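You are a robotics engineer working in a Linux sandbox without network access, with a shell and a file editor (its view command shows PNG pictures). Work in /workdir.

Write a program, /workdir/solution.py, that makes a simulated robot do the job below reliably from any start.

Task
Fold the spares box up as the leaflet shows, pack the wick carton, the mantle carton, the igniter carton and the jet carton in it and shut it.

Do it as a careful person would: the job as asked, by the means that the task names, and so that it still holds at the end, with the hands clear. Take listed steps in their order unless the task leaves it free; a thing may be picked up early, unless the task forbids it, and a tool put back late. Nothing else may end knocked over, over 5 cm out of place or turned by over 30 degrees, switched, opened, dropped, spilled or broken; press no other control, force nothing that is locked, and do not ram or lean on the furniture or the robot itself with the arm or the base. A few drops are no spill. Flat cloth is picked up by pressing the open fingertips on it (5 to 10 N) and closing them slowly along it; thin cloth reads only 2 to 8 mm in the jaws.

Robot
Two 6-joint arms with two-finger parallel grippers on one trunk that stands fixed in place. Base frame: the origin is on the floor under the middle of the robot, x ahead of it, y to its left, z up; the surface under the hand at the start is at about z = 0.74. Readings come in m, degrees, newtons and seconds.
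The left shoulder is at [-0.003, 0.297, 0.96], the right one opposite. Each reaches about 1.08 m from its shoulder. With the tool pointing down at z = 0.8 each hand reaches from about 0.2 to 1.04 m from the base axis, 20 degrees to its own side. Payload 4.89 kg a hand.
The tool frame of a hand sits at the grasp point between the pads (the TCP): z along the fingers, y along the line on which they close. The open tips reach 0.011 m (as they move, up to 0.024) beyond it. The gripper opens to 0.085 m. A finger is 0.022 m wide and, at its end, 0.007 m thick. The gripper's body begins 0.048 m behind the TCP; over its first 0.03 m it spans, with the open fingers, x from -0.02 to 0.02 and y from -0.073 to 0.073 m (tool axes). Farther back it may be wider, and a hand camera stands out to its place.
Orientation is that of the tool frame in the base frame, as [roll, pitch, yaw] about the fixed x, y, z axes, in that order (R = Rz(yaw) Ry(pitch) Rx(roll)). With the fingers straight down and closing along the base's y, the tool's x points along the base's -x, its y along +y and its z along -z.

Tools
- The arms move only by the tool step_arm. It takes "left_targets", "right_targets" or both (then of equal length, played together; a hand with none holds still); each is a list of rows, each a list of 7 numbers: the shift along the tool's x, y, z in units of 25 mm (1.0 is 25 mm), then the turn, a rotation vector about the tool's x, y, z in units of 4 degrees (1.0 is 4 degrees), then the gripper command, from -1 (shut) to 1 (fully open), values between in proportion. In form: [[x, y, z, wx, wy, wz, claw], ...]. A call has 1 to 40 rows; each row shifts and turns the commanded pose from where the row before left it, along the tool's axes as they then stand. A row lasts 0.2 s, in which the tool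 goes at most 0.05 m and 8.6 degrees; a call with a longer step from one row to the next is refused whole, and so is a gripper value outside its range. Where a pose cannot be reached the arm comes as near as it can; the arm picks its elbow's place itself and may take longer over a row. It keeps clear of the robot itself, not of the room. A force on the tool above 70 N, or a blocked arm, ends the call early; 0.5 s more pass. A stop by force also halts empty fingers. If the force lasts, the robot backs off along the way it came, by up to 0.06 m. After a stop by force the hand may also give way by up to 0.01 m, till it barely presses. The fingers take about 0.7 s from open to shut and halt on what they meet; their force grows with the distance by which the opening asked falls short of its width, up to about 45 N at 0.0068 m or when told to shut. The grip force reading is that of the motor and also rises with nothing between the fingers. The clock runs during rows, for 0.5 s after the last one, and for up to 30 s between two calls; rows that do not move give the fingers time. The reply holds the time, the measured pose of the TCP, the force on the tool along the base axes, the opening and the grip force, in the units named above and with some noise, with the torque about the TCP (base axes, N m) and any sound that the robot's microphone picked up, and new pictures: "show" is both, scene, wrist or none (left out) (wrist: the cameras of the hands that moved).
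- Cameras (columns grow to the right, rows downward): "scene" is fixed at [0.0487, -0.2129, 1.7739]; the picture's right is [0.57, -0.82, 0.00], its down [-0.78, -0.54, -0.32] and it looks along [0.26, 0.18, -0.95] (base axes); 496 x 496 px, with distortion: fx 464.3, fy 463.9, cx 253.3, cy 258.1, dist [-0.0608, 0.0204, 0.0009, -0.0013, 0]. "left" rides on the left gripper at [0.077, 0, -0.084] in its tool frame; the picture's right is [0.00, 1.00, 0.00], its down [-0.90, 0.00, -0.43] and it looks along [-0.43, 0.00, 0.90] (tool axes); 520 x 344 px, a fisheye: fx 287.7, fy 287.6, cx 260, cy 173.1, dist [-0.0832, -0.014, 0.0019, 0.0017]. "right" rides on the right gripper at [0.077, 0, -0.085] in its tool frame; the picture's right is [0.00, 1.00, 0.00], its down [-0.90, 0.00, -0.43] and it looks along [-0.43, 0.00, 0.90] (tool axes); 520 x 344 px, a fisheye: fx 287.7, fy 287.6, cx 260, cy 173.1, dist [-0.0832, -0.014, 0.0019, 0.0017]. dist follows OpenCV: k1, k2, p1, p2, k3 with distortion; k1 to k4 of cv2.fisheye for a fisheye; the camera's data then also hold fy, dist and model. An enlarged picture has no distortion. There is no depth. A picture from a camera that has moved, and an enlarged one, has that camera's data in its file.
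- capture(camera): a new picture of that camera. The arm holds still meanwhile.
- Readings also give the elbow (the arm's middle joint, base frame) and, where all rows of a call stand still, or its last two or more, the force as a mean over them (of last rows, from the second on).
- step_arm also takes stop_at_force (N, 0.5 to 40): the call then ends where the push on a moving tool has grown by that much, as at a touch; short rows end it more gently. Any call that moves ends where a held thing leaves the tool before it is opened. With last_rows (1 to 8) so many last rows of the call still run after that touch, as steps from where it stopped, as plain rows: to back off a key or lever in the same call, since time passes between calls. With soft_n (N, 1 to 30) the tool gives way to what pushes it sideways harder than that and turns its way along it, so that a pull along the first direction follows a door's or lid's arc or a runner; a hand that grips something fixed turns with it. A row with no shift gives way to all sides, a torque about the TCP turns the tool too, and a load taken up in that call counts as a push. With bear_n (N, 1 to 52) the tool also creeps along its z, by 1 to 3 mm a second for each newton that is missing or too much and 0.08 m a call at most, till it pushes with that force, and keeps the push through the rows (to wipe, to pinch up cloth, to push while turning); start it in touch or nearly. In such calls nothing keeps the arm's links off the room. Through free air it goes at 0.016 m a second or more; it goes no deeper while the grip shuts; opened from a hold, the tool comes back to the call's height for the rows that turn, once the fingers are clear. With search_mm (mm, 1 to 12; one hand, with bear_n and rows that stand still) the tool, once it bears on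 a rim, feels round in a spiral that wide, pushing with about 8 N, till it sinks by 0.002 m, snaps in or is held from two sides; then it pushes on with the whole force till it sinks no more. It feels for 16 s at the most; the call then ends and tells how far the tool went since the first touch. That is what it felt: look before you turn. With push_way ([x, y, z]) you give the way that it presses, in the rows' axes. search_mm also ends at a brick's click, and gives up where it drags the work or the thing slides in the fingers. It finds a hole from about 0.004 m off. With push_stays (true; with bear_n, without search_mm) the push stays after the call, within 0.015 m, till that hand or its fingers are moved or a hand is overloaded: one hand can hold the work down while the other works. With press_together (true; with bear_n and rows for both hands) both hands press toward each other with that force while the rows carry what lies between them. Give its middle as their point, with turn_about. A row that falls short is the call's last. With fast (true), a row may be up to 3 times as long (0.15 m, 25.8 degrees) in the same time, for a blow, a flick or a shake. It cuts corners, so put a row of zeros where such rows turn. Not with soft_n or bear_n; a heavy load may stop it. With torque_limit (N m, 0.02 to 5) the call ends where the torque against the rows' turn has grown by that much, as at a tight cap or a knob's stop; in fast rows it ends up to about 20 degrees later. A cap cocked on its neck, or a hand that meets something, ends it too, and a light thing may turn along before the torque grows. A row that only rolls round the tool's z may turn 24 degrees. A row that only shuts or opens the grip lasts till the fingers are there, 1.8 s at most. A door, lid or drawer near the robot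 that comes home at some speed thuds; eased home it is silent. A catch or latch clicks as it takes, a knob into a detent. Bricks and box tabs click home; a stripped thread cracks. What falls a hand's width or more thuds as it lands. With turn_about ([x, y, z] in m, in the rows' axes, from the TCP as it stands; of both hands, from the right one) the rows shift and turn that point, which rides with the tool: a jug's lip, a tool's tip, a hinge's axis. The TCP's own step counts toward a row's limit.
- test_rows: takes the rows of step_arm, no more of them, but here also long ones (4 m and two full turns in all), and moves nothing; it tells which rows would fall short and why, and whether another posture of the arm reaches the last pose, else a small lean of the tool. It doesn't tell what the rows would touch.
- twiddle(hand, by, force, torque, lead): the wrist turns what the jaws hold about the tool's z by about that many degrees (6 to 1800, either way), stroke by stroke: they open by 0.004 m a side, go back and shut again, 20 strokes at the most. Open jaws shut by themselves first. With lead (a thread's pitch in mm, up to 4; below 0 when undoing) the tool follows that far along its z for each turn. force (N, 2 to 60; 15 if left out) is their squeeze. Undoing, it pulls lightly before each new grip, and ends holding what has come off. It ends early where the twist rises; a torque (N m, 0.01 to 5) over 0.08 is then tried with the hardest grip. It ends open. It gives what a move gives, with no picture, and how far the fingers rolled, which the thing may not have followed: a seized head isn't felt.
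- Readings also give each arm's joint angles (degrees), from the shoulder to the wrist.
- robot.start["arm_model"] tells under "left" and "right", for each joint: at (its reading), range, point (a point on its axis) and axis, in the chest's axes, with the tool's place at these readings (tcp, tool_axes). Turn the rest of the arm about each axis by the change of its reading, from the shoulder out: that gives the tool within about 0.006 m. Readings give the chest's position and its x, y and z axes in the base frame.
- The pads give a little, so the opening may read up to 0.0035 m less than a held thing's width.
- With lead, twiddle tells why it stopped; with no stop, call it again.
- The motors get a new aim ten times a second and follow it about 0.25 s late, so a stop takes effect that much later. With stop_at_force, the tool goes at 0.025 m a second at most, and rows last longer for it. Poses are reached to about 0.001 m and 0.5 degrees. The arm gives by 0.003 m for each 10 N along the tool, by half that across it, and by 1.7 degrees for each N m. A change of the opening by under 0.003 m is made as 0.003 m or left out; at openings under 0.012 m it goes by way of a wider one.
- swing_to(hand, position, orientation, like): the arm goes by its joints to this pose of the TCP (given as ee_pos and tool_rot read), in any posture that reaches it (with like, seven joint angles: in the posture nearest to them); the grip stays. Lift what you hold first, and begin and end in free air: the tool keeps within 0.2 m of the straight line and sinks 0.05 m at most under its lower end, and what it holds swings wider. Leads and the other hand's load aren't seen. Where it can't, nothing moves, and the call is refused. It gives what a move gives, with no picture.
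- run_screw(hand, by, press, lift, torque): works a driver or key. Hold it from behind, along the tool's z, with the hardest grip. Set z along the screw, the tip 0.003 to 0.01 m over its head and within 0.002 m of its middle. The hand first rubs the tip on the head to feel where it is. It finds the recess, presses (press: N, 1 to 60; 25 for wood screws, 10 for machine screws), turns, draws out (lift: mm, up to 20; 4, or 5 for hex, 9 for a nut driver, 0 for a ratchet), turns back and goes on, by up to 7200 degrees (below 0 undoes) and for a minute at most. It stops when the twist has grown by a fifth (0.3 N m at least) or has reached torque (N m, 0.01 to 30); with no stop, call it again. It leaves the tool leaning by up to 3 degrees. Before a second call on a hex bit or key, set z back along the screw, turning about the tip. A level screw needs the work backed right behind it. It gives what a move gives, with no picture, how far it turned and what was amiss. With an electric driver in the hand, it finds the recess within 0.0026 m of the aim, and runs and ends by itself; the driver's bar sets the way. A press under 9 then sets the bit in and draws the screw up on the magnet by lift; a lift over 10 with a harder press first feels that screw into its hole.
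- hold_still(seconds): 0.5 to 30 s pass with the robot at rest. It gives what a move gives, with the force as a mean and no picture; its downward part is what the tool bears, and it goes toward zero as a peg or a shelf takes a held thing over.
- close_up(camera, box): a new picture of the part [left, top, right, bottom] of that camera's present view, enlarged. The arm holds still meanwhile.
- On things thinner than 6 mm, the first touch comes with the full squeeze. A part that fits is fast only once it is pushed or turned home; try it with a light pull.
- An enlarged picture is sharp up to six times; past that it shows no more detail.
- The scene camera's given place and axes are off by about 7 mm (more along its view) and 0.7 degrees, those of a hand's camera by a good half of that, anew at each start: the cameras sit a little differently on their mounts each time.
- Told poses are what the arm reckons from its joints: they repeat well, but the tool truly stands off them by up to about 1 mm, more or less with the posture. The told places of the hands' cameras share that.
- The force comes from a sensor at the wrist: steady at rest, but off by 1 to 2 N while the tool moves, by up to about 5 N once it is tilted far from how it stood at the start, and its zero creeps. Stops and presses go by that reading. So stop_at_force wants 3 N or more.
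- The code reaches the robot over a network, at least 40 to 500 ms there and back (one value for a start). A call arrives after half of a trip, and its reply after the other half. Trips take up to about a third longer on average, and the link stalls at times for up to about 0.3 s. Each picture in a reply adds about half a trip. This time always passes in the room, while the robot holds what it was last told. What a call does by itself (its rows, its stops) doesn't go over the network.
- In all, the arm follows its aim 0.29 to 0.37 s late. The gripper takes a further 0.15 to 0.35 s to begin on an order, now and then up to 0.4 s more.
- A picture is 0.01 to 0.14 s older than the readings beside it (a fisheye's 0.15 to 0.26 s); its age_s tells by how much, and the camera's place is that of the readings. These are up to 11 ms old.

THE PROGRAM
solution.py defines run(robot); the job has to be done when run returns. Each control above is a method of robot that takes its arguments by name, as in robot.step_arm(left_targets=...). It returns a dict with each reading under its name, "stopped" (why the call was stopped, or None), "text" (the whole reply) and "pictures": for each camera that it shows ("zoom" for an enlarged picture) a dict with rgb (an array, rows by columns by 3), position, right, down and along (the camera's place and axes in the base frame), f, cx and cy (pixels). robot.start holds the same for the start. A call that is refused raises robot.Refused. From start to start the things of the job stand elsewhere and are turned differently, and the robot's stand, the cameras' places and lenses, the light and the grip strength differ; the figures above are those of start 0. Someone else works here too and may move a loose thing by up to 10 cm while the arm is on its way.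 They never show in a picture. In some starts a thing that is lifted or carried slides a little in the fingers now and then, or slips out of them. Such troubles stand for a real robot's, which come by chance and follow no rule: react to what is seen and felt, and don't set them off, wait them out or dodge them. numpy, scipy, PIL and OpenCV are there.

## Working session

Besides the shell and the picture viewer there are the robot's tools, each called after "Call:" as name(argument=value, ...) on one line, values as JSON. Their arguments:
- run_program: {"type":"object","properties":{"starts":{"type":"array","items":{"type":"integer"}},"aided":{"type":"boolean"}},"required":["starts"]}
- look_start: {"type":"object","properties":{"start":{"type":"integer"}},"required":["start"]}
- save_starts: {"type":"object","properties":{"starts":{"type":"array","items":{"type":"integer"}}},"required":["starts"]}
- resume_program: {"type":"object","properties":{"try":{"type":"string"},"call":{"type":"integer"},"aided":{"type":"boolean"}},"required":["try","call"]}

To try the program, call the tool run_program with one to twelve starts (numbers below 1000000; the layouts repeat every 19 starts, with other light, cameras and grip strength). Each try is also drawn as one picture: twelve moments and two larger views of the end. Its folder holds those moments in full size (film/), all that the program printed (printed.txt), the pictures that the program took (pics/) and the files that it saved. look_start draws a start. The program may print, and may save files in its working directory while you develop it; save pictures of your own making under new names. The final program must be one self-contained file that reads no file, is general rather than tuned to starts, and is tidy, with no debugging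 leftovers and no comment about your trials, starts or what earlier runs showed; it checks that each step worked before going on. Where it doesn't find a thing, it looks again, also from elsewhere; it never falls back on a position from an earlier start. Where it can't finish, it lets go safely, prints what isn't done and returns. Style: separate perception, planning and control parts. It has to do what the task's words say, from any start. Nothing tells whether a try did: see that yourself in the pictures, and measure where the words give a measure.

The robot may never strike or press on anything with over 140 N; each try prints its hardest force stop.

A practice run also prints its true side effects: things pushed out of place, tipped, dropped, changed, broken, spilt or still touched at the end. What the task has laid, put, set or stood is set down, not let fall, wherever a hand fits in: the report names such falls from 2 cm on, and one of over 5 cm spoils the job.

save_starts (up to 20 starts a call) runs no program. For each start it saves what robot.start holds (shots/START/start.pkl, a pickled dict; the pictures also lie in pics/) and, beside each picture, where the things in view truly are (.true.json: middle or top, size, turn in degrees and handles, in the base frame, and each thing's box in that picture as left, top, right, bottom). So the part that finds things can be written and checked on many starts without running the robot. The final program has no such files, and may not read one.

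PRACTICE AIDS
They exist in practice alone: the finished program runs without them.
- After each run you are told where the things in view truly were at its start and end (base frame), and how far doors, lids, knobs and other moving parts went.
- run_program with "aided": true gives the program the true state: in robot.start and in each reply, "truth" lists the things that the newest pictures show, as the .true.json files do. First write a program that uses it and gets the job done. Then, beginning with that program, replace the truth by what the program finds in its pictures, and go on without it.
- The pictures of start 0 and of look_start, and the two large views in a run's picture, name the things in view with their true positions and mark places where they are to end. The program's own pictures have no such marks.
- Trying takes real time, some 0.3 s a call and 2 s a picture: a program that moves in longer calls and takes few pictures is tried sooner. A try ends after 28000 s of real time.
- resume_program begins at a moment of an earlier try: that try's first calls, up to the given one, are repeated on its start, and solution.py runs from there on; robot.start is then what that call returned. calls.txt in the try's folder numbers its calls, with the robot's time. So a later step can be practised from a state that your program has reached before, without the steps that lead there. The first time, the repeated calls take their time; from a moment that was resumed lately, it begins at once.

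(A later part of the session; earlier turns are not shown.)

```bash
cd /workdir && cat dev/lib.py && cat solution.py
```

```text
import numpy as np, cv2, json, os, pickle
from scipy.spatial.transform import Rotation as Rot
np.set_printoptions(precision=4, suppress=True, linewidth=180)
DOWN=np.diag([-1.,1,-1])
def rot(ax,deg):
    v={'x':[1,0,0],'y':[0,1,0],'z':[0,0,1]}[ax] if isinstance(ax,str) else ax
    v=np.array(v,float); return Rot.from_rotvec(v/np.linalg.norm(v)*np.radians(deg)).as_matrix()
def fm(v): return '('+','.join(f'{x:.1f}' for x in v)+')'
def V(*a): return np.array(a,float)
_LOG=open('log.txt','a') if os.path.exists('.link') else None
def print(*a):
    if _LOG: _LOG.write(' '.join(str(x) for x in a)+'\n'); _LOG.flush()
SH={'right side':'RS','left side':'LS','right front ear':'RF','left front ear':'LF','right back ear':'RB','left back ear':'LB','front wall':'FW','wall top':'WT','inner wall':'IW','back wall':'BW','lid':'LID','lid flap':'FL','left lid wing':'LW','right lid wing':'RW'}
import kin
class Ctl:
    def __init__(s,robot):
        s.r=robot; s.last=robot.start; s.cmd={}; s.grip={}; s.truth={}; s.n=0
        s.absorb(robot.start)
        if 'left_ee_pos' not in robot.start: s.absorb(robot.hold_still(seconds=0.5))
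        for h in('left','right'):
            s.sync(h); g=s.last[h+'_finger_gap']; s.grip[h]=float(np.clip(g/0.085*2-1,-1,1)) if g>0.003 else -1.
    def absorb(s,r):
        if r is not s.r.start: s.n+=1
        if 'left_ee_pos' in r: s.last=r
        for t in r.get('truth',[]) or []: s.truth[t['name'].replace('spares box ','')]=t
        s.fresh=[t['name'].replace('spares box ','') for t in r.get('truth',[]) or []]
        return r
    def meas(s,h):
        return np.array(s.last[h+'_ee_pos']),Rot.from_euler('xyz',s.last[h+'_tool_rot'],degrees=True).as_matrix()
    def sync(s,h): s.cmd[h]=s.meas(h)
    def F(s,h): return np.array(s.last[h+'_contact_force'])
    def go(s,left=None,right=None,step=0.03,turn=7,tag='',still=0,**kw):
        "left/right: lists of (pos,R,grip)"
        W={h:w for h,w in(('left',left),('right',right)) if w is not None}
        W={h:([w] if isinstance(w,tuple) else w) for h,w in W.items()}
        n=len(next(iter(W.values()))); rows={h:[] for h in W}; cur={h:s.cmd[h] for h in W}; grip=dict(s.grip); cl=1; owner=[]
        for i in range(n):
            k=1; tg={}
            for h in W:
                p,R,g=W[h][i]; p0,R0=cur[h]
                p=p0 if p is None else np.array(p); R=R0 if R is None else R; g=grip[h] if g is None else g
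                rv=Rot.from_matrix(R0.T@R).as_rotvec(); tg[h]=(p0,R0,p,rv,g)
                k=max(k,int(np.ceil(np.linalg.norm(p-p0)/step-1e-6)),int(np.ceil(np.degrees(np.linalg.norm(rv))/turn-1e-6)))
            for j in range(1,k+1):
                now=dict(cur)
                for h,(p0,R0,p,rv,g) in tg.items(): now[h]=(p0+(p-p0)*j/k,R0@Rot.from_rotvec(rv*j/k).as_matrix())
                b={h:kin.balls(h,*now.get(h,s.cmd[h]),((tg[h][4] if h in tg else s.grip[h])+1)*0.0425) for h in('left','right')}
                if None in b.values(): raise RuntimeError('out of reach '+tag)
                cl=min(cl,kin.dist(kin.allb(b['left']),kin.allb(b['right'])),*[kin.self_clear(b[h]) for h in W])
            owner+=[i]*k
            if cl<0: raise RuntimeError(f'collision {tag} {i} {cl}')
            for h,(p0,R0,p,rv,g) in tg.items():
                for j in range(k):
                    Rj=R0@Rot.from_rotvec(rv*j/k).as_matrix()
                    rows[h].append([*(Rj.T@(p-p0)/k/0.025),*(np.degrees(rv)/k/4),g])
                cur[h]=(p,R0@Rot.from_rotvec(rv).as_matrix()); grip[h]=g
        for h in W: rows[h]+=[[0]*6+[grip[h]]]*still
        N=len(rows[h]); show=kw.pop('show',None)
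        for a in range(0,N,40):
            k=dict(kw)
            if show and a+40>=N: k['show']=show
            r=s.absorb(s.r.step_arm(**{h+'_targets':[[float(x) for x in q] for q in rows[h][a:a+40]] for h in W},**k))
            if r['stopped']: break
        s.grip=grip
        for h in W:
            if r['stopped'] or 'bear_n' in kw or 'soft_n' in kw: s.sync(h)
            else: s.cmd[h]=cur[h]
        out=f"[{tag}] #{s.n} "+(f"cl={cl*1000:.0f} " if cl<0.02 else "")
        for h in W:
            p,R=s.meas(h); out+=f"{h[0]}: e={fm((p-cur[h][0])*1000)} a={np.degrees(Rot.from_matrix(R.T@cur[h][1]).magnitude()):.1f} F={fm(s.F(h))} g={r[h+'_finger_gap']*1000:.0f} "
        for h in('left','right'):
            if h not in W and np.linalg.norm(s.F(h))>6: out+=f"| {h[0]}F={fm(s.F(h))} "
        extra=[l for l in r['text'].split('\n') if not l.startswith(('left','right','clock','chest','stopped'))]
        print(out,(r['stopped'] or '')[:75],extra or '')
        if r['stopped'] and 'held thing left' in r['stopped']:
            import re; m=re.search(r'row (\d+)',r['stopped']); i=owner[min(a+int(m.group(1))-1,len(owner)-1)] if m else n-1
            return s.go(**{h:W[h][i:] for h in W},step=step,turn=turn,tag=tag+'+',still=still,**kw)
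        if r['stopped'] and 'stop_at_force' not in kw: raise RuntimeError(r['stopped'])
        return r
    def angles(s):
        print('    ',' '.join(f"{v}={s.truth[k]['now']:.0f}" for k,v in SH.items() if k in s.fresh and abs(s.truth[k]['now'])>=0.5), [ (t['centre'],t['yaw'],t['tilt']) for k,t in s.truth.items() if k=='spares box' and k in s.fresh])
    def project(s,cam,P):
        d=np.array(P)-cam['position']; x,y,z=d@cam['right'],d@cam['down'],d@cam['along']
        return np.array([cam['cx']+cam['f']*x/z,cam['cy']+cam['f']*y/z])
    def zoom(s,P,half=60):
        if not hasattr(s,'scene'):
            s.scene=s.r.start.get('pictures',{}).get('scene') or s.absorb(s.r.capture(camera='scene'))['pictures']['scene']
        u=np.clip(s.project(s.scene,P),half,495-half)
        r=s.absorb(s.r.close_up(camera='scene',box=[int(u[0]-half),int(u[1]-half),int(u[0]+half),int(u[1]+half)])); s.angles(); return r
class Box:
    def __init__(s,x,y,yaw): s.o=V(x,y,0.74); s.R=rot('z',yaw)
    def p(s,x,y,z): return s.o+s.R@V(x,y,z)
    def pose(s,tip,R,g=-1,off=(0,0,0.0228)):
        R=s.R@R; return (s.p(*tip)-R@V(*off),R,g)
def aim(az,lean_az=0,lean=0):
    a=np.radians(lean_az)
    return rot((-np.sin(a),np.cos(a),0),lean)@rot('z',az-180)@DOWN
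def grip(gap): return float(np.clip(gap/0.085*2-1,-1,1))
def tipz(gap): return float(np.interp(gap,[0,0.015,0.03,0.045,0.06,0.085],[0.0228,0.0229,0.0222,0.0205,0.0175,0.0102]))
PIV={'right side':(0.0915,0),'left side':(-0.0915,0),'front wall':(0,-0.0967),'back wall':(0,0.0965)}
def truebox(c,B=None):
    if B is not None: c.zoom(B.p(0,0.03,0.03),75)
    T=c.truth; A=[];Q=[]
    for k in c.fresh:
        if k in PIV: A.append(PIV[k]);Q.append(T[k]['pivot'][:2])
        if k=='spares box': A.append((0,0));Q.append(T[k]['centre'][:2])
    A=np.array(A,float);Q=np.array(Q); a=A-A.mean(0);q=Q-Q.mean(0)
    yaw=np.degrees(np.arctan2((a[:,0]*q[:,1]-a[:,1]*q[:,0]).sum(),(a*q).sum())) if len(A)>2 else T['spares box']['yaw']
    o=Q.mean(0)-rot('z',yaw)[:2,:2]@A.mean(0)
    print('   box',o,round(yaw,2),len(A)); return Box(o[0],o[1],yaw)
def azimuth(R,h,p):
    a=kin.arm(h,p,R)['q1']*(-1 if h=='left' else 1); return (np.degrees(np.arctan2(R[1,0],R[0,0]))-a)%360+a
def travel(c,**kw):
    "free move of one or both hands, rolling by way of azimuth 180"
    W={}
    for h in('left','right'):
        if h in kw:
            p,R,g=kw.pop(h); p0,R0=c.cmd[h]
            a0,a1=azimuth(R0,h,p0),azimuth(R,h,p); L0=R0@aim(a0).T; L1=R@aim(a1).T; W[h]=[]
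            for t in (1/3,2/3,1):
                Lt=Rot.from_rotvec(t*Rot.from_matrix(L1@L0.T).as_rotvec()).as_matrix()@L0
                W[h].append((p0+(p-p0)*t,Lt@aim(a0+(a1-a0)*t),g))
    kw['still']=2; r=c.go(**W,**kw)
    for h in W: c.sync(h)
    return r
def rise(c,h,z):
    p=c.cmd[h][0].copy(); p[2]=max(p[2],z); c.go(**{h:(p,None,None)},tag='rise')
def park(c,B,h):
    s=1 if h=='left' else -1
    rise(c,h,0.90); travel(c,**{h:B.pose((0,s*0.2,0.2),aim(180))},tag='park')
def hold(c,B,h,xy,N=30,lean=45):
    R=aim(270,90,lean) if h=='left' else aim(90,270,lean)
    off=(-0.011,0,0.0228)
    travel(c,**{h:B.pose((*xy,0.12),R,-1,off)},tag='hold above')
    c.go(**{h:B.pose((*xy,0.008),R,-1,off)},still=3,tag='hold low'); F0=c.F(h); d=0.003
    for i in range(4):
        c.go(**{h:B.pose((*xy,0.003-d),R,-1,off)},still=3,step=0.003,tag='hold'); f=(c.F(h)-F0)[2]
        if f>N-3: break
        d=min(d*N/max(f,1),d+0.008)
    f=c.F(h)-F0; c.go(**{h:(c.cmd[h][0]+V(f[0]/2.6,f[1]/3,0)*0.001,None,None)},still=2,tag='relax')
def flat_lift(c,B,h,hinge,u,L,az,upto=48,N=12.5,hA=0.006,gap=0.04,sB=1,dbg=False):
    "hinge: (x,y), u: outward unit (x,y); finger B is on the tool's sB*y side"
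    R0=aim(az); u=V(*u,0); hinge=V(*hinge,0); sx=-np.sign(R0[:,0]@u); w=gap/2+0.0057; g=grip(gap); tB=R0[:,1]*sB
    def P(f,a,z,lead,up):
        "f=+1: finger B, -1: A; lead>0: B is ahead by that much; up: A is higher by that much"
        R=rot(np.cross([0,0,1.],tB),np.degrees(np.arcsin(up/2/w)))@rot(np.cross(u,tB),np.degrees(lead/2/w))@R0
        return B.pose(hinge+u*a+tB*w*f+V(0,0,z),R,g,(0.011*sx,f*sB*w,tipz(gap)))
    ld=0.004; z0=-0.001
    travel(c,**{h:P(-1,L+0.008,0.09,-ld,0)},tag='above')
    c.go(**{h:[P(-1,L+0.008,0.01,-ld,0),P(-1,L+0.006,0.002,-ld,0)]},still=3,tag='low'); F0=c.F(h); a=L-0.005
    c.go(**{h:P(-1,L+0.003,z0,-ld,0)},still=2,step=0.003,tag='down'); z0+=((c.F(h)-F0)[2]-1.5)/2*0.001
    for i in range(6):
        c.go(**{h:P(-1,a,z0,-ld,0)},still=2,step=0.004,tag=f'in{(a-L)*1000:.1f}'); f=(c.F(h)-F0)@(B.R@u-V(0,0,0.4))
        if f>N-1.5: break
        a-=np.clip((N-f)/2.4*0.001,0.0005,0.003)
    d=L-a; reach=lambda z:np.sqrt(L*L-z*z)-d
    c.go(**{h:[P(-1,reach(z),z+z0,-ld,z) for z in np.linspace(0,hA+0.001,7)[1:]]},still=2,tag='A up')
    if dbg: c.zoom(B.p(0,0.03,0.03),75)
    up=hA+0.001
    c.go(**{h:[P(-1,reach(up),up+z0,l,up) for l in(-ld/2,0)]+[P(1,reach(up)-0.001,z0,l,up) for l in(ld/2,ld)]},still=2,tag='swap')
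    if dbg: c.zoom(B.p(0,0.03,0.03),75)
    arc=np.arange(hA+0.0015,L*np.radians(upto),0.0015)/L
    W=[P(1,L*np.cos(t)-d-0.001,L*np.sin(t)-hA+z0,ld,up) for t in arc]
    if dbg:
        for i in range(0,len(W),2): c.go(**{h:W[i:i+2]},still=2,tag='arc'); c.zoom(B.p(0,0.03,0.03),75)
    else: c.go(**{h:W},tag='arc',still=2)
    if (c.F(h)-F0)@(B.R@u)<1.5: raise RuntimeError('slipped')
    return R0,g,(0.011*sx,0,tipz(gap))
def side(c,B,h,s,y=0.0,peak=138,**kw):
    R,g,off=flat_lift(c,B,h,(s*0.0915,y),(s,0),0.041,180,**kw)
    def P(th,r=0.03):
        t=np.radians(th); return B.pose((s*(0.0915+r*np.cos(t)+0.0015*np.sin(t)),y,0.0015+r*np.sin(t)-0.0015*np.cos(t)),R,g,off)
    c.go(**{h:[P(a) for a in np.linspace(80,peak,8)]},tag='over',still=3,step=0.006)
    c.r.hold_still(seconds=6); c.n+=1; c.zoom(B.p(0,0.03,0.03),75)
    c.go(**{h:[P(a) for a in np.linspace(peak,65,6)]+[P(65,0.07)]},tag='back')
def ear(c,B,h,sx,sy,peak=160,start=-40):
    R=aim(180); z=0.015
    def P(ph,z=z,r=0.032):
        t=np.radians(ph); d=V(-sx*np.sin(t),sy*np.cos(t),0); n=V(sx*np.cos(t),sy*np.sin(t),0)
        sup=max(0.011*abs(n[0])+0.0057*abs(n[1]),0.0075*abs(n[0])+0.013*abs(n[1]))
        return B.pose(V(sx*0.094,sy*0.0932,z)+r*d+(0.0015+sup)*n,R)
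    travel(c,**{h:P(start,0.09)},tag='ear above'); c.go(**{h:P(start)},step=0.02)
    c.go(**{h:[P(a) for a in np.linspace(start+10,peak,18)]},tag='ear over',still=3)
    c.r.hold_still(seconds=4); c.n+=1; c.zoom(B.p(0,0.03,0.03),75)
    c.go(**{h:[P(a) for a in np.linspace(peak,70,6)]+[P(70,0.09)]},tag='back')

def front(c,B,h='right'):
    Z=lambda:c.zoom(B.p(0,-0.05,0.03),60)
    R,g,off=flat_lift(c,B,h,(0,-0.0967),(0,-1),0.0868,270,upto=50,N=9,hA=0.014,gap=0.03)
    L=0.0868; Y=-0.0967; H=0.0421
    c.go(**{h:[B.pose((0,Y-0.0015-L*np.cos(t),L*np.sin(t)-0.014),R,g,off) for t in np.radians([62,72,82,90])]},tag='up',still=2,step=0.005); Z()
    def P(th,r=0.031):
        t=np.radians(th); return B.pose((0,Y+r*np.sin(t)-0.0015*np.cos(t),H+r*np.cos(t)+0.0015*np.sin(t)),R,g,off)
    for a in(20,40,60,88):
        c.go(**{h:[P(a-10),P(a)]},tag=f'top{a}',still=2,step=0.004); Z()
    o1=(0,0.015,tipz(0.03)); R1=aim(180)
    c.go(**{h:B.pose((0,-0.069,0.043),aim(180,90,4),g,o1)},tag='roll',still=2); Z()
    for z in(0.036,0.028,0.02,0.011):
        c.go(**{h:B.pose((0,-0.069,z),R1,g,o1)},tag=f'down{z}',still=2,step=0.004); Z()
    for gap in(0.024,0.018,0.013,0.0):
        c.go(**{h:B.pose((0,-0.0987+max(gap,0.0105)/2,0.011),R1,grip(gap))},tag=f'gap{gap}',still=5,step=0.002); Z()
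    c.go(**{h:(None,None,grip(0.03))},still=4); Z()
    rise(c,h,0.88); Z()
def panel(c,B,h,hinge,u,L,az,peak=138,wait=6,**kw):
    R,g,off=flat_lift(c,B,h,hinge,u,L,az,**kw); u=V(*u,0); o=V(*hinge,0.0015)
    def P(th,r=L-0.009):
        t=np.radians(th); return B.pose(o+u*(r*np.cos(t)+0.0015*np.sin(t))+V(0,0,r*np.sin(t)-0.0015*np.cos(t)),R,g,off)
    c.go(**{h:[P(a) for a in np.linspace(80,peak,8)]},tag='over',still=3,step=0.006)
    c.r.hold_still(seconds=wait); c.n+=1; c.zoom(B.p(*o),75)
    c.go(**{h:[P(a) for a in np.linspace(peak,55,6)]+[P(55,0.07)]},tag='back'); c.zoom(B.p(*o),75)
import sys; sys.path.insert(0,'/workdir/dev')
from lib import *
def run(robot):
    c=Ctl(robot); B=Box(0.4872,0.1516,-2.9); h='left'
    Z=lambda:c.zoom(B.p(0,0.05,0.05),80)
    H=V(0,0.0965,0.0015)
    park(c,B,'right'); travel(c,right=B.pose((0,-0.2,0.15),aim(270),grip(0.04)))
    hold(c,B,'left',(0,0.17),N=30,lean=45); Z()
    R=aim(270); g=grip(0.04); off=(-0.011,0,tipz(0.04))
    def S(a,d): return B.pose(H+rot('x',-a)@V(0,-0.1947+d,0.012),R,g,off)
    c.go(right=[B.pose((0,-0.115,0.1),R,g,off),S(0,-0.01)],still=2); c.go(right=S(0,0.004),step=0.004,still=2,tag='touch')
    for a in(10,20,35,50,70,90): c.go(right=[S(x,0.004) for x in np.linspace(a-(10 if a<30 else 15),a,4)[1:]],step=0.008,still=2,tag=f'swing{a}'); Z()
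    c.r.hold_still(seconds=4); c.n+=1
    c.go(right=[S(a,0.004) for a in range(85,45,-5)]+[S(48,-0.03)],step=0.008,still=2,tag='release'); Z()
    travel(c,right=B.pose((0,-0.25,0.2),aim(270),-1))
    RL=aim(270,90,45)
    c.go(left=[B.pose(H+rot('x',a)@V(0,0.0735,0.0015),rot('x',a*0.8)@RL,-1,(-0.011,0,0.0228)) for a in range(0,56,5)],step=0.005,turn=2.5,still=2,tag='letup'); Z()
    c.go(left=(c.cmd['left'][0]+V(0,0,0.15),None,None),tag='up'); Z()
    travel(c,left=B.pose((0,0.36,0.25),aim(180))); travel(c,left=B.pose((0,0.36,0.25),aim(90))); B=truebox(c,B)
```

```bash
cd /workdir && cat dev/kin.py dev/chk.py dev/cam.py dev/log.sh dev/mont.py; ls runs | tail -5; ls runs/030_start1
```

```text
import numpy as np
def _line(a,b,r,n): return [(*(np.array(a)+(np.array(b)-np.array(a))*t),r) for t in np.linspace(0,1,n)]
def hand_balls(gap):
    h=gap/2; tz=np.interp(gap,[0,0.03,0.06,0.085],[0.0228,0.0222,0.0175,0.0102]); k=gap/0.085; out=[]
    for s in(1,-1):
        out+=_line((0,s*(h+0.006),tz-0.011),(0,s*(h+0.006),tz-0.04),0.012,3)
        out+=_line((0,s*(h+0.024),tz-0.053),(0,s*(0.057+0.012*k),-0.068-0.024*k),0.013,5)
        out+=_line((0,s*(h*0.6+0.01),-0.05),(0,s*0.024,-0.085),0.022,2)
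    out+=_line((0,0,-0.11),(0,0,-0.29),0.042,7)
    out+=[(-0.044,0,-0.1,0.022),(-0.044,0,-0.115,0.022),(0.081,0,-0.103,0.024),(0.055,0,-0.12,0.01)]
    return np.array(out)
def arm(side,p,R):
    "joint centres for the TCP pose; None if out of reach"
    s=1 if side=='left' else -1; base=np.array([0.06,s*0.42,0.96]); W=p-0.242*R[:,2]; d=(W-base)[:2]; rho=np.linalg.norm(d)
    if rho<0.14: return None
    a=np.arctan2(d[1],d[0])+s*np.arcsin(0.134/rho); e=np.array([np.cos(a),np.sin(a),0]); n=np.array([-e[1],e[0],0])
    a5=np.cross(R[:,2],n); sin5=np.linalg.norm(a5); a5/=sin5
    w2=W-0.1*a5; w1=w2+s*0.127*n; r,z=(w1-base)@e,(w1-base)[2]; D=np.hypot(r,z)
    c=(D*D-0.425**2-0.392**2)/(2*0.425*0.392)
    if abs(c)>1: return None
    q3=np.arccos(c); up=np.arctan2(z,r)+np.arctan2(0.392*np.sin(q3),0.425+0.392*np.cos(q3))
    el=base+0.425*(np.cos(up)*e+[0,0,np.sin(up)])
    q6=np.degrees(np.arctan2(-R[:,1]@a5,-R[:,0]@a5))
    return dict(base=base,n=s*n,el=el,w1=w1,w2=w2,W=W,a5=a5,q1=-s*np.degrees(a),q2=90-np.degrees(up),q3=np.degrees(q3),sin5=sin5,q6=q6)
def balls(side,p,R,gap):
    J=arm(side,p,R)
    if J is None: return None
    n=J['n']; b=J['base']; H=hand_balls(gap); H[:,:3]=H[:,:3]@R.T+p
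    root=np.array(_line(b-[0,0,0.13],b+[0,0,0.02],0.066,4)+_line(b+0.04*n,b+0.16*n,0.062,3)+_line(b+0.138*n,J['el']+0.138*n,0.052,10))
    fore=np.array(_line(J['el']+0.15*n,J['el']+0.02*n,0.06,3)+_line(J['el']+0.007*n,J['w1'],0.04,10))
    wrist=np.array(_line(J['w1']+0.02*n,J['w2'],0.042,4)+_line(J['w2']-0.02*J['a5'],J['W'],0.042,4))
    return dict(root=root,fore=fore,wrist=wrist,hand=H,J=J)
def dist(A,B): return (np.linalg.norm(A[:,None,:3]-B[None,:,:3],axis=-1)-A[:,None,3]-B[None,:,3]).min()
def allb(b): return np.vstack([b[k] for k in('root','fore','wrist','hand')])
def self_clear(b):
    A=np.vstack([b['hand'],b['wrist']]); plate=np.linalg.norm(np.maximum(np.c_[A[:,0]-0.15,np.abs(A[:,1])-0.56,A[:,2]-0.7975],0),axis=1)-A[:,3]
    return min(dist(A,b['root']),dist(b['hand'],b['fore']),plate.min())
if __name__=='__main__':
    from scipy.spatial.transform import Rotation as Rot
    for s,p,r in(('left',[0.4381, 0.2412, 0.91],[179.9, -35.3, -84.8]),('right',[0.5087, 0.0133, 1.0135],[-179.8, -0.2, -85.2]),('left',[0.5603, 0.0113, 1.023],[-180.0, 0.0, -179.9])):
        b=balls(s,np.array(p),Rot.from_euler('xyz',r,degrees=True).as_matrix(),0); print(b['J'],self_clear(b))
import sys; sys.path.insert(0,'/workdir/dev')
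import kin,numpy as np
from lib import aim,V,Box,rot
def report(L,R,gl=0.03,gr=0):
    a=kin.balls('left',*L[:2],gl); b=kin.balls('right',*R[:2],gr)
    if a is None or b is None: return 'unreach'
    K=('root','fore','wrist','hand'); o={}
    for i in K:
        for j in K: o['L'+i+'-R'+j]=kin.dist(a[i],b[j])
    for n,x in(('L',a),('R',b)):
        for i,j in(('hand','root'),('wrist','root'),('hand','fore')): o[n+i+'-'+j]=kin.dist(x[i],x[j])
    return [(k,round(v*1000)) for k,v in sorted(o.items(),key=lambda t:t[1])[:3]],[(round(x['J']['q3']),round(x['J']['q6']),round(x['J']['sin5'],2)) for x in(a,b)]
if __name__=='__main__':
    B=Box(0.4452,0.1597,4.3)
    H=B.pose((0,0.2,0.003),aim(90,270,45),-1,(-0.011,0,0.0228))
    for y in(0.25,0.28):
        for az in(180,360): print(y,az,report(B.pose((-0.139,y,0),aim(az)),H))
import numpy as np,cv2
def project(cam,P):
    P=np.asarray(P,float); d=P-cam['position']; x,y,z=d@cam['right'],d@cam['down'],d@cam['along']
    m=cam.get('model'); k=cam.get('dist')
    if m=='fisheye':
        r=np.hypot(x,y)+1e-12; t=np.arctan2(r,z); t2=t*t; s=t*(1+t2*(k[0]+t2*(k[1]+t2*(k[2]+t2*k[3]))))/r; a,b=x*s,y*s
    else:
        a,b=x/z,y/z
        if m=='radial':
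            r2=a*a+b*b; s=1+r2*(k[0]+r2*(k[1]+r2*k[4])); a,b=a*s+2*k[2]*a*b+k[3]*(r2+2*a*a),b*s+k[2]*(r2+2*b*b)+2*k[3]*a*b
    return np.stack([cam['cx']+cam['f']*a,cam['cy']+cam.get('fy',cam['f'])*b],-1)
def rectify(cam,o,u,v,ur,vr,res):
    U,Vv=np.meshgrid(np.arange(ur[0],ur[1],res),np.arange(vr[0],vr[1],res))
    q=project(cam,o+U[...,None]*u+Vv[...,None]*v).astype(np.float32)
    return cv2.remap(cam['rgb'],q[...,0],q[...,1],cv2.INTER_CUBIC)
def grid(im,ur,vr,res,step=0.01):
    im=im.copy()
    for a in np.arange(np.ceil(ur[0]/step)*step,ur[1],step):
        x=int(round((a-ur[0])/res)); im[::4,min(x,im.shape[1]-1)]=(0,255,0); cv2.putText(im,f'{a*1000:.0f}',(x-8,10),0,0.33,(255,0,255),1)
    for a in np.arange(np.ceil(vr[0]/step)*step,vr[1],step):
        y=int(round((a-vr[0])/res)); im[min(y,im.shape[0]-1),::4]=(0,255,0); cv2.putText(im,f'{a*1000:.0f}',(0,y+3),0,0.33,(255,0,255),1)
    return im
def ray(cam,uv):
    uv=np.asarray(uv,float); a=(uv[...,0]-cam['cx'])/cam['f']; b=(uv[...,1]-cam['cy'])/cam.get('fy',cam['f']); m=cam.get('model'); k=cam.get('dist')
    if m=='fisheye':
        r=np.hypot(a,b)+1e-12; t=r.copy()
        for _ in range(12): t2=t*t; t=r/(1+t2*(k[0]+t2*(k[1]+t2*(k[2]+t2*k[3]))))
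        x,y,z=a/r*np.sin(t),b/r*np.sin(t),np.cos(t)
    else:
        x,y,z=a,b,np.ones_like(a)
        if m=='radial':
            for _ in range(8): r2=x*x+y*y; s=1+r2*(k[0]+r2*(k[1]+r2*k[4])); x,y=(a-2*k[2]*x*y-k[3]*(r2+2*x*x))/s,(b-k[2]*(r2+2*y*y)-2*k[3]*x*y)/s
    return x[...,None]*cam['right']+y[...,None]*cam['down']+z[...,None]*cam['along']
def on_plane(cam,uv,z):
    d=ray(cam,uv); return cam['position']+d*((z-cam['position'][2])/d[...,2])[...,None]
d=$(ls -d /workdir/runs/* | tail -1); echo $d; cat $d/log.txt | cut -c1-${1:-200}; tail -5 $d/printed.txt
import sys,cv2,numpy as np,glob
# usage: mont.py run [pattern] [cols] [scale] [last n]
run=sorted(glob.glob('/workdir/runs/'+sys.argv[1]+'*'))[-1]
pat=sys.argv[2] if len(sys.argv)>2 else '*'
cols=int(sys.argv[3]) if len(sys.argv)>3 else 3
sc=float(sys.argv[4]) if len(sys.argv)>4 else 1
fs=sorted(sum([glob.glob(run+'/pics/'+p+'.png') for p in pat.split(',')],[]))
if len(sys.argv)>5:
    a=sys.argv[5].split(':'); fs=fs[slice(*[int(x) if x else None for x in a])]
ims=[cv2.imread(f) for f in fs]
H=max(i.shape[0] for i in ims);W=max(i.shape[1] for i in ims)
out=np.zeros((-(-len(ims)//cols)*H,cols*W,3),np.uint8)
for k,(f,i) in enumerate(zip(fs,ims)):
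    cv2.putText(i,f.split('/')[-1][:-4],(4,18),0,0.6,(0,255,0),2)
    out[k//cols*H:k//cols*H+i.shape[0],k%cols*W:k%cols*W+i.shape[1]]=i
cv2.imwrite('/workdir/v/m.png',cv2.resize(out,None,fx=sc,fy=sc,interpolation=cv2.INTER_AREA if sc<1 else cv2.INTER_CUBIC)); print(run,len(fs))
026_start1
027_start1
028_start1
029_start1
030_start1
calls.txt
film
film.png
log.txt
pics
printed.txt
solution.py
```

View /workdir/runs/030_start1/film.png

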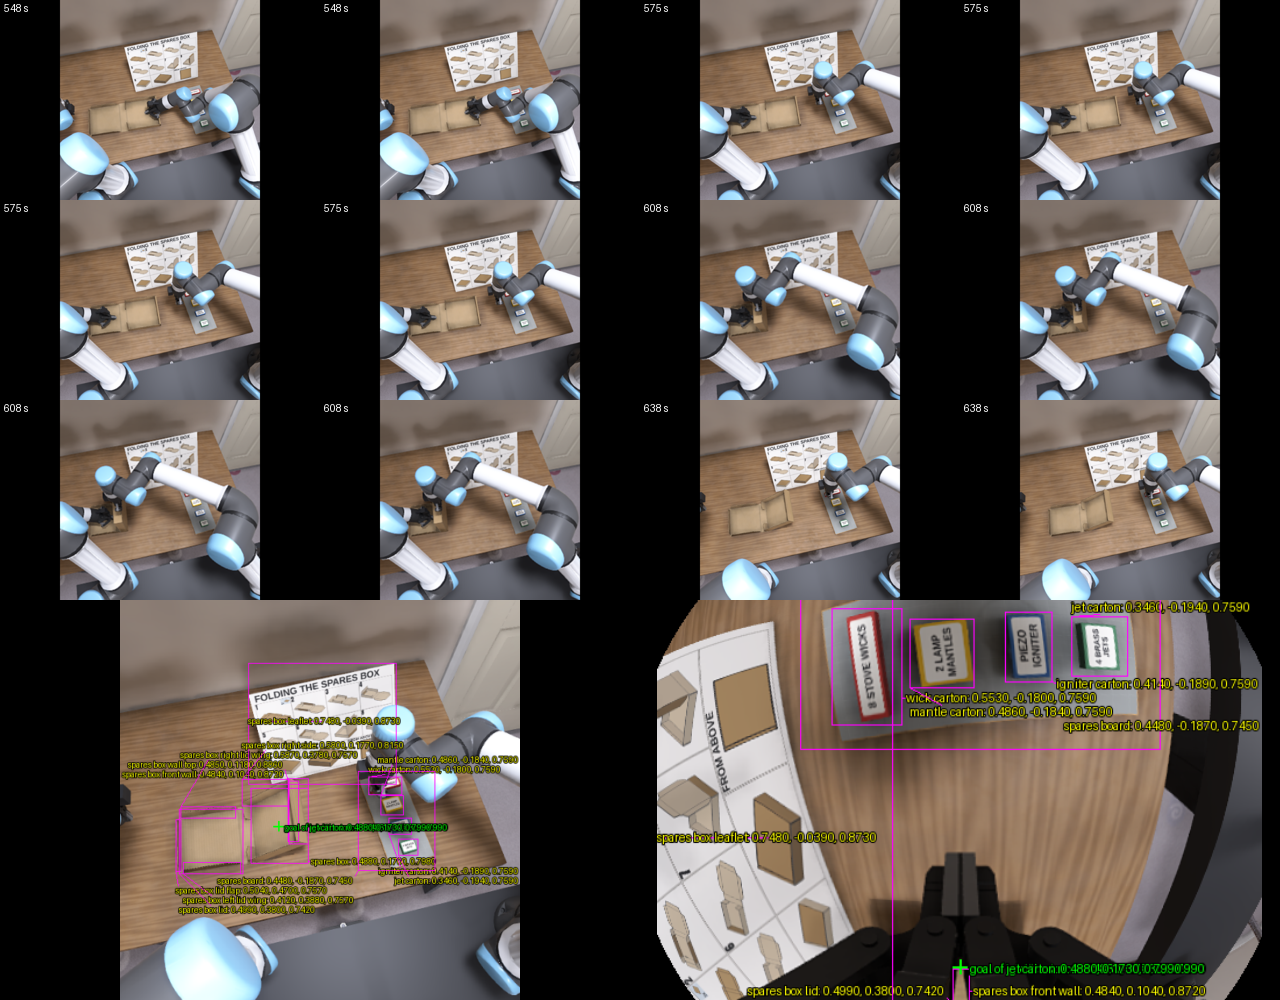

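```bash
cd /workdir && bash dev/log.sh 220 | tail -50; ls start0/pics; cat shots/1/pics/*scene*.true.json | head -c 6000
```

```text
/workdir/runs/030_start1
[rise] #1 r: e=(-0.1,2.5,-13.7) a=1.4 F=(0.0,1.4,-1.9) g=0   
[park] #2 r: e=(-0.2,4.2,-10.4) a=1.4 F=(-0.8,0.0,-0.1) g=0   
[] #3 r: e=(-0.1,0.4,0.8) a=0.2 F=(-0.6,0.0,0.2) g=40   
[hold above] #4 l: e=(-0.1,-0.0,-1.1) a=0.2 F=(-0.4,-2.3,1.3) g=0   
[hold low] #5 l: e=(-0.2,0.2,0.1) a=0.3 F=(-0.4,-2.3,1.3) g=0   
[hold] #6 l: e=(-0.3,0.5,3.5) a=0.2 F=(-2.2,-2.8,12.8) g=0   
[hold] #7 l: e=(-0.3,0.7,8.0) a=0.6 F=(-5.4,-4.7,28.8) g=0   
[relax] #8 l: e=(1.5,1.4,8.0) a=0.6 F=(-1.8,-3.3,28.7) g=0   
     RB=84 LB=84 FW=89 WT=92 IW=87 FL=94 LW=89 RW=87 [([0.487, 0.151, 0.741], -3.0, 0)]
[] #11 r: e=(0.1,-0.5,0.0) a=0.4 F=(-0.9,-0.3,0.9) g=40 | lF=(-1.8,-3.3,28.7)   
[touch] #12 r: e=(0.1,-4.1,-0.2) a=0.7 F=(-0.7,-10.0,1.8) g=40 | lF=(-1.7,-2.8,28.1)   
[swing10] #13 r: e=(0.3,-4.2,-0.6) a=0.8 F=(0.2,-10.4,1.7) g=40 | lF=(-1.7,-1.9,28.2)   
     RB=84 LB=84 FW=91 WT=92 IW=87 BW=7 LID=2 FL=94 LW=89 RW=87 [([0.487, 0.153, 0.759], -3.0, 9)]
[swing20] #15 r: e=(0.4,-4.3,0.8) a=0.9 F=(-1.2,-13.0,4.2) g=40 | lF=(-1.5,-1.6,27.7)   
     RB=84 LB=84 FW=91 WT=92 IW=87 BW=16 LID=3 FL=94 LW=89 RW=87 [([0.487, 0.157, 0.775], -3.0, 19)]
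[swing35] #17 r: e=(0.6,-3.0,2.4) a=0.6 F=(-1.2,-10.7,6.3) g=40 | lF=(-1.5,-1.9,28.0)   
     RB=85 LB=85 FW=91 WT=92 IW=87 BW=35 FL=94 LW=89 RW=87 [([0.488, 0.169, 0.797], -3.0, 35)]
[swing50] #19 r: e=(0.7,-1.2,3.8) a=0.4 F=(-1.0,-7.1,7.1) g=40 | lF=(-1.3,-1.9,27.7)   
     RB=86 LB=87 FW=91 WT=92 IW=87 BW=50 FL=94 LW=89 RW=87 [([0.489, 0.187, 0.816], -3.0, 51)]
[swing70] #21 r: e=(0.6,-0.4,3.8) a=0.5 F=(1.0,-3.3,6.5) g=40 | lF=(-1.5,-1.9,28.1)   
     RB=88 LB=88 FW=91 WT=92 IW=87 BW=70 FL=94 LW=89 RW=87 [([0.49, 0.216, 0.833], -3.0, 71)]
[swing90] #23 r: e=(0.5,0.2,3.7) a=0.5 F=(0.3,-0.6,7.4) g=40 | lF=(-1.5,-2.2,28.1)   
     LS=90 RB=90 LB=90 FW=89 WT=92 IW=87 BW=90 LW=89 RW=87 [([0.492, 0.249, 0.838], -3.0, 90)]
[release] #26 r: e=(-0.3,-0.6,0.3) a=0.4 F=(-0.6,0.3,-0.1) g=40 | lF=(-1.5,-2.3,28.1)   
     RB=85 LB=85 FW=89 WT=92 IW=87 BW=37 FL=94 LW=89 RW=87 [([0.488, 0.171, 0.799], -3.0, 37)]
[] #28 r: e=(-0.6,-0.7,0.2) a=0.4 F=(-0.1,0.3,0.7) g=0 | lF=(-1.6,-2.1,28.3)   
[letup] #29 l: e=(0.7,0.2,0.1) a=0.4 F=(0.4,-0.5,0.2) g=0   
     RS=90 LS=90 RB=85 LB=85 WT=92 IW=87 BW=37 LID=-1 LW=89 RW=87 [([0.488, 0.17, 0.798], -3.0, 36)]
[up] #31 l: e=(0.1,0.4,0.6) a=0.4 F=(-0.1,-0.6,-0.2) g=0   
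     RS=90 LS=90 RB=85 LB=85 FW=89 WT=92 IW=87 BW=37 LID=-1 [([0.488, 0.17, 0.798], -3.0, 36)]
[] #33 l: e=(0.2,-0.1,0.4) a=0.5 F=(0.1,-0.9,-0.1) g=0   
[] #34 l: e=(0.1,-0.0,0.7) a=0.4 F=(0.2,-0.8,0.1) g=0   
     RS=90 FW=89 WT=92 IW=87 LID=-1 FL=94 LW=89 RW=87 [([0.488, 0.17, 0.798], -3.0, 36)]
   box [0.4901 0.1776] -6.05 3
000_left.json
000_left.png
000_right.json
000_right.png
000_scene.json
000_scene.png
{"time_s": 0.0, "things": [{"name": "spares box", "centre": [0.446, 0.158, 0.741], "size": [0.183, 0.193, 0.003], "yaw": 5.0, "tilt": 0, "foot_top_z": [0.74, 0.743], "box": [158, 255, 254, 347]}, {"name": "wick carton", "centre": [0.553, -0.18, 0.759], "size": [0.1, 0.026, 0.017], "yaw": -86.0, "tilt": 0, "foot_top_z": [0.751, 0.768], "box": [308, 219, 349, 241]}, {"name": "spares box inside", "top": [0.446, 0.16, 0.743], "size": [0.156, 0.156], "yaw": 5.0}, {"name": "mantle carton", "centre": [0.486, -0.184, 0.759], "size": [0.056, 0.044, 0.017], "yaw": -86.0, "tilt": 0, "foot_top_z": [0.751, 0.768], "box": [323, 242, 351, 266]}, {"name": "igniter carton", "centre": [0.414, -0.189, 0.759], "size": [0.058, 0.032, 0.017], "yaw": -86.0, "tilt": 0, "foot_top_z": [0.751, 0.768], "box": [333, 270, 361, 290]}, {"name": "jet carton", "centre": [0.346, -0.194, 0.759], "size": [0.044, 0.036, 0.017], "yaw": -86.0, "tilt": 0, "foot_top_z": [0.751, 0.768], "box": [345, 296, 369, 316]}, {"name": "spares box right back ear", "centre": [0.548, 0.283, 0.741], "handles": [[0.543, 0.299, 0.741]], "moves": "turns", "axis": [1.0, 0.08, 0.0], "pivot": [0.551, 0.26, 0.741], "now": 0.0, "shut_open": [90.0, 0.0], "box": [138, 262, 159, 280]}, {"name": "spares box right side", "centre": [0.558, 0.167, 0.741], "moves": "turns", "axis": [0.08, -1.0, 0.0], "pivot": [0.538, 0.165, 0.741], "now":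 0.0, "shut_open": [90.0, 0.0], "box": [155, 241, 232, 275]}, {"name": "spares box back wall", "centre": [0.437, 0.275, 0.741], "moves": "turns", "axis": [1.0, 0.08, 0.0], "pivot": [0.439, 0.254, 0.741], "now": -0.0, "shut_open": [90.0, 0.0], "box": [142, 276, 175, 352]}, {"name": "spares box right lid wing", "centre": [0.53, 0.397, 0.741], "handles": [[0.539, 0.406, 0.741]], "moves": "turns", "axis": [0.08, -1.0, 0.0], "pivot": [0.515, 0.393, 0.741], "now": 0.0, "shut_open": [90.0, 0.0], "box": [71, 275, 140, 302]}, {"name": "spares box right front ear", "centre": [0.567, 0.049, 0.741], "handles": [[0.564, 0.029, 0.741]], "moves": "turns", "axis": [-1.0, -0.08, 0.0], "pivot": [0.566, 0.074, 0.741], "now": 0.0, "shut_open": [90.0, 0.0], "box": [227, 238, 251, 255]}, {"name": "spares box lid", "centre": [0.428, 0.386, 0.741], "moves": "turns", "axis": [1.0, 0.08, 0.0], "pivot": [0.436, 0.295, 0.741], "now": 0.0, "shut_open": [90.0, 0.0], "box": [68, 282, 158, 373]}, {"name": "spares box front wall", "centre": [0.455, 0.041, 0.741], "moves": "turns", "axis": [-1.0, -0.08, 0.0], "pivot": [0.454, 0.062, 0.741], "now": -0.0, "shut_open": [90.0, 0.0], "box": [233, 250, 271, 324]}, {"name": "spares box wall top", "centre": [0.457, 0.018, 0.741], "moves": "turns", "axis": [-1.0, -0.08, 0.0], "pivot": [0.457, 0.021, 0.741], "now": 0.0, "shut_open": [90.0, 0.0], "box": [249, 251, 273, 317]}, {"name": "spares box left back ear", "centre": [0.326, 0.265, 0.741], "handles": [[0.333, 0.283, 0.741]], "moves": "turns", "axis": [1.0, 0.08, 0.0], "pivot": [0.327, 0.242, 0.741], "now": 0.0, "shut_open": [90.0, 0.0], "box": [157, 347, 181, 365]}, {"name": "spares box left side", "centre": [0.335, 0.149, 0.741], "moves": "turns", "axis": [-0.08, 1.0, 0.0], "pivot": [0.355, 0.151, 0.741], "now":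 0.0, "shut_open": [90.0, 0.0], "box": [177, 323, 258, 363]}]}
```

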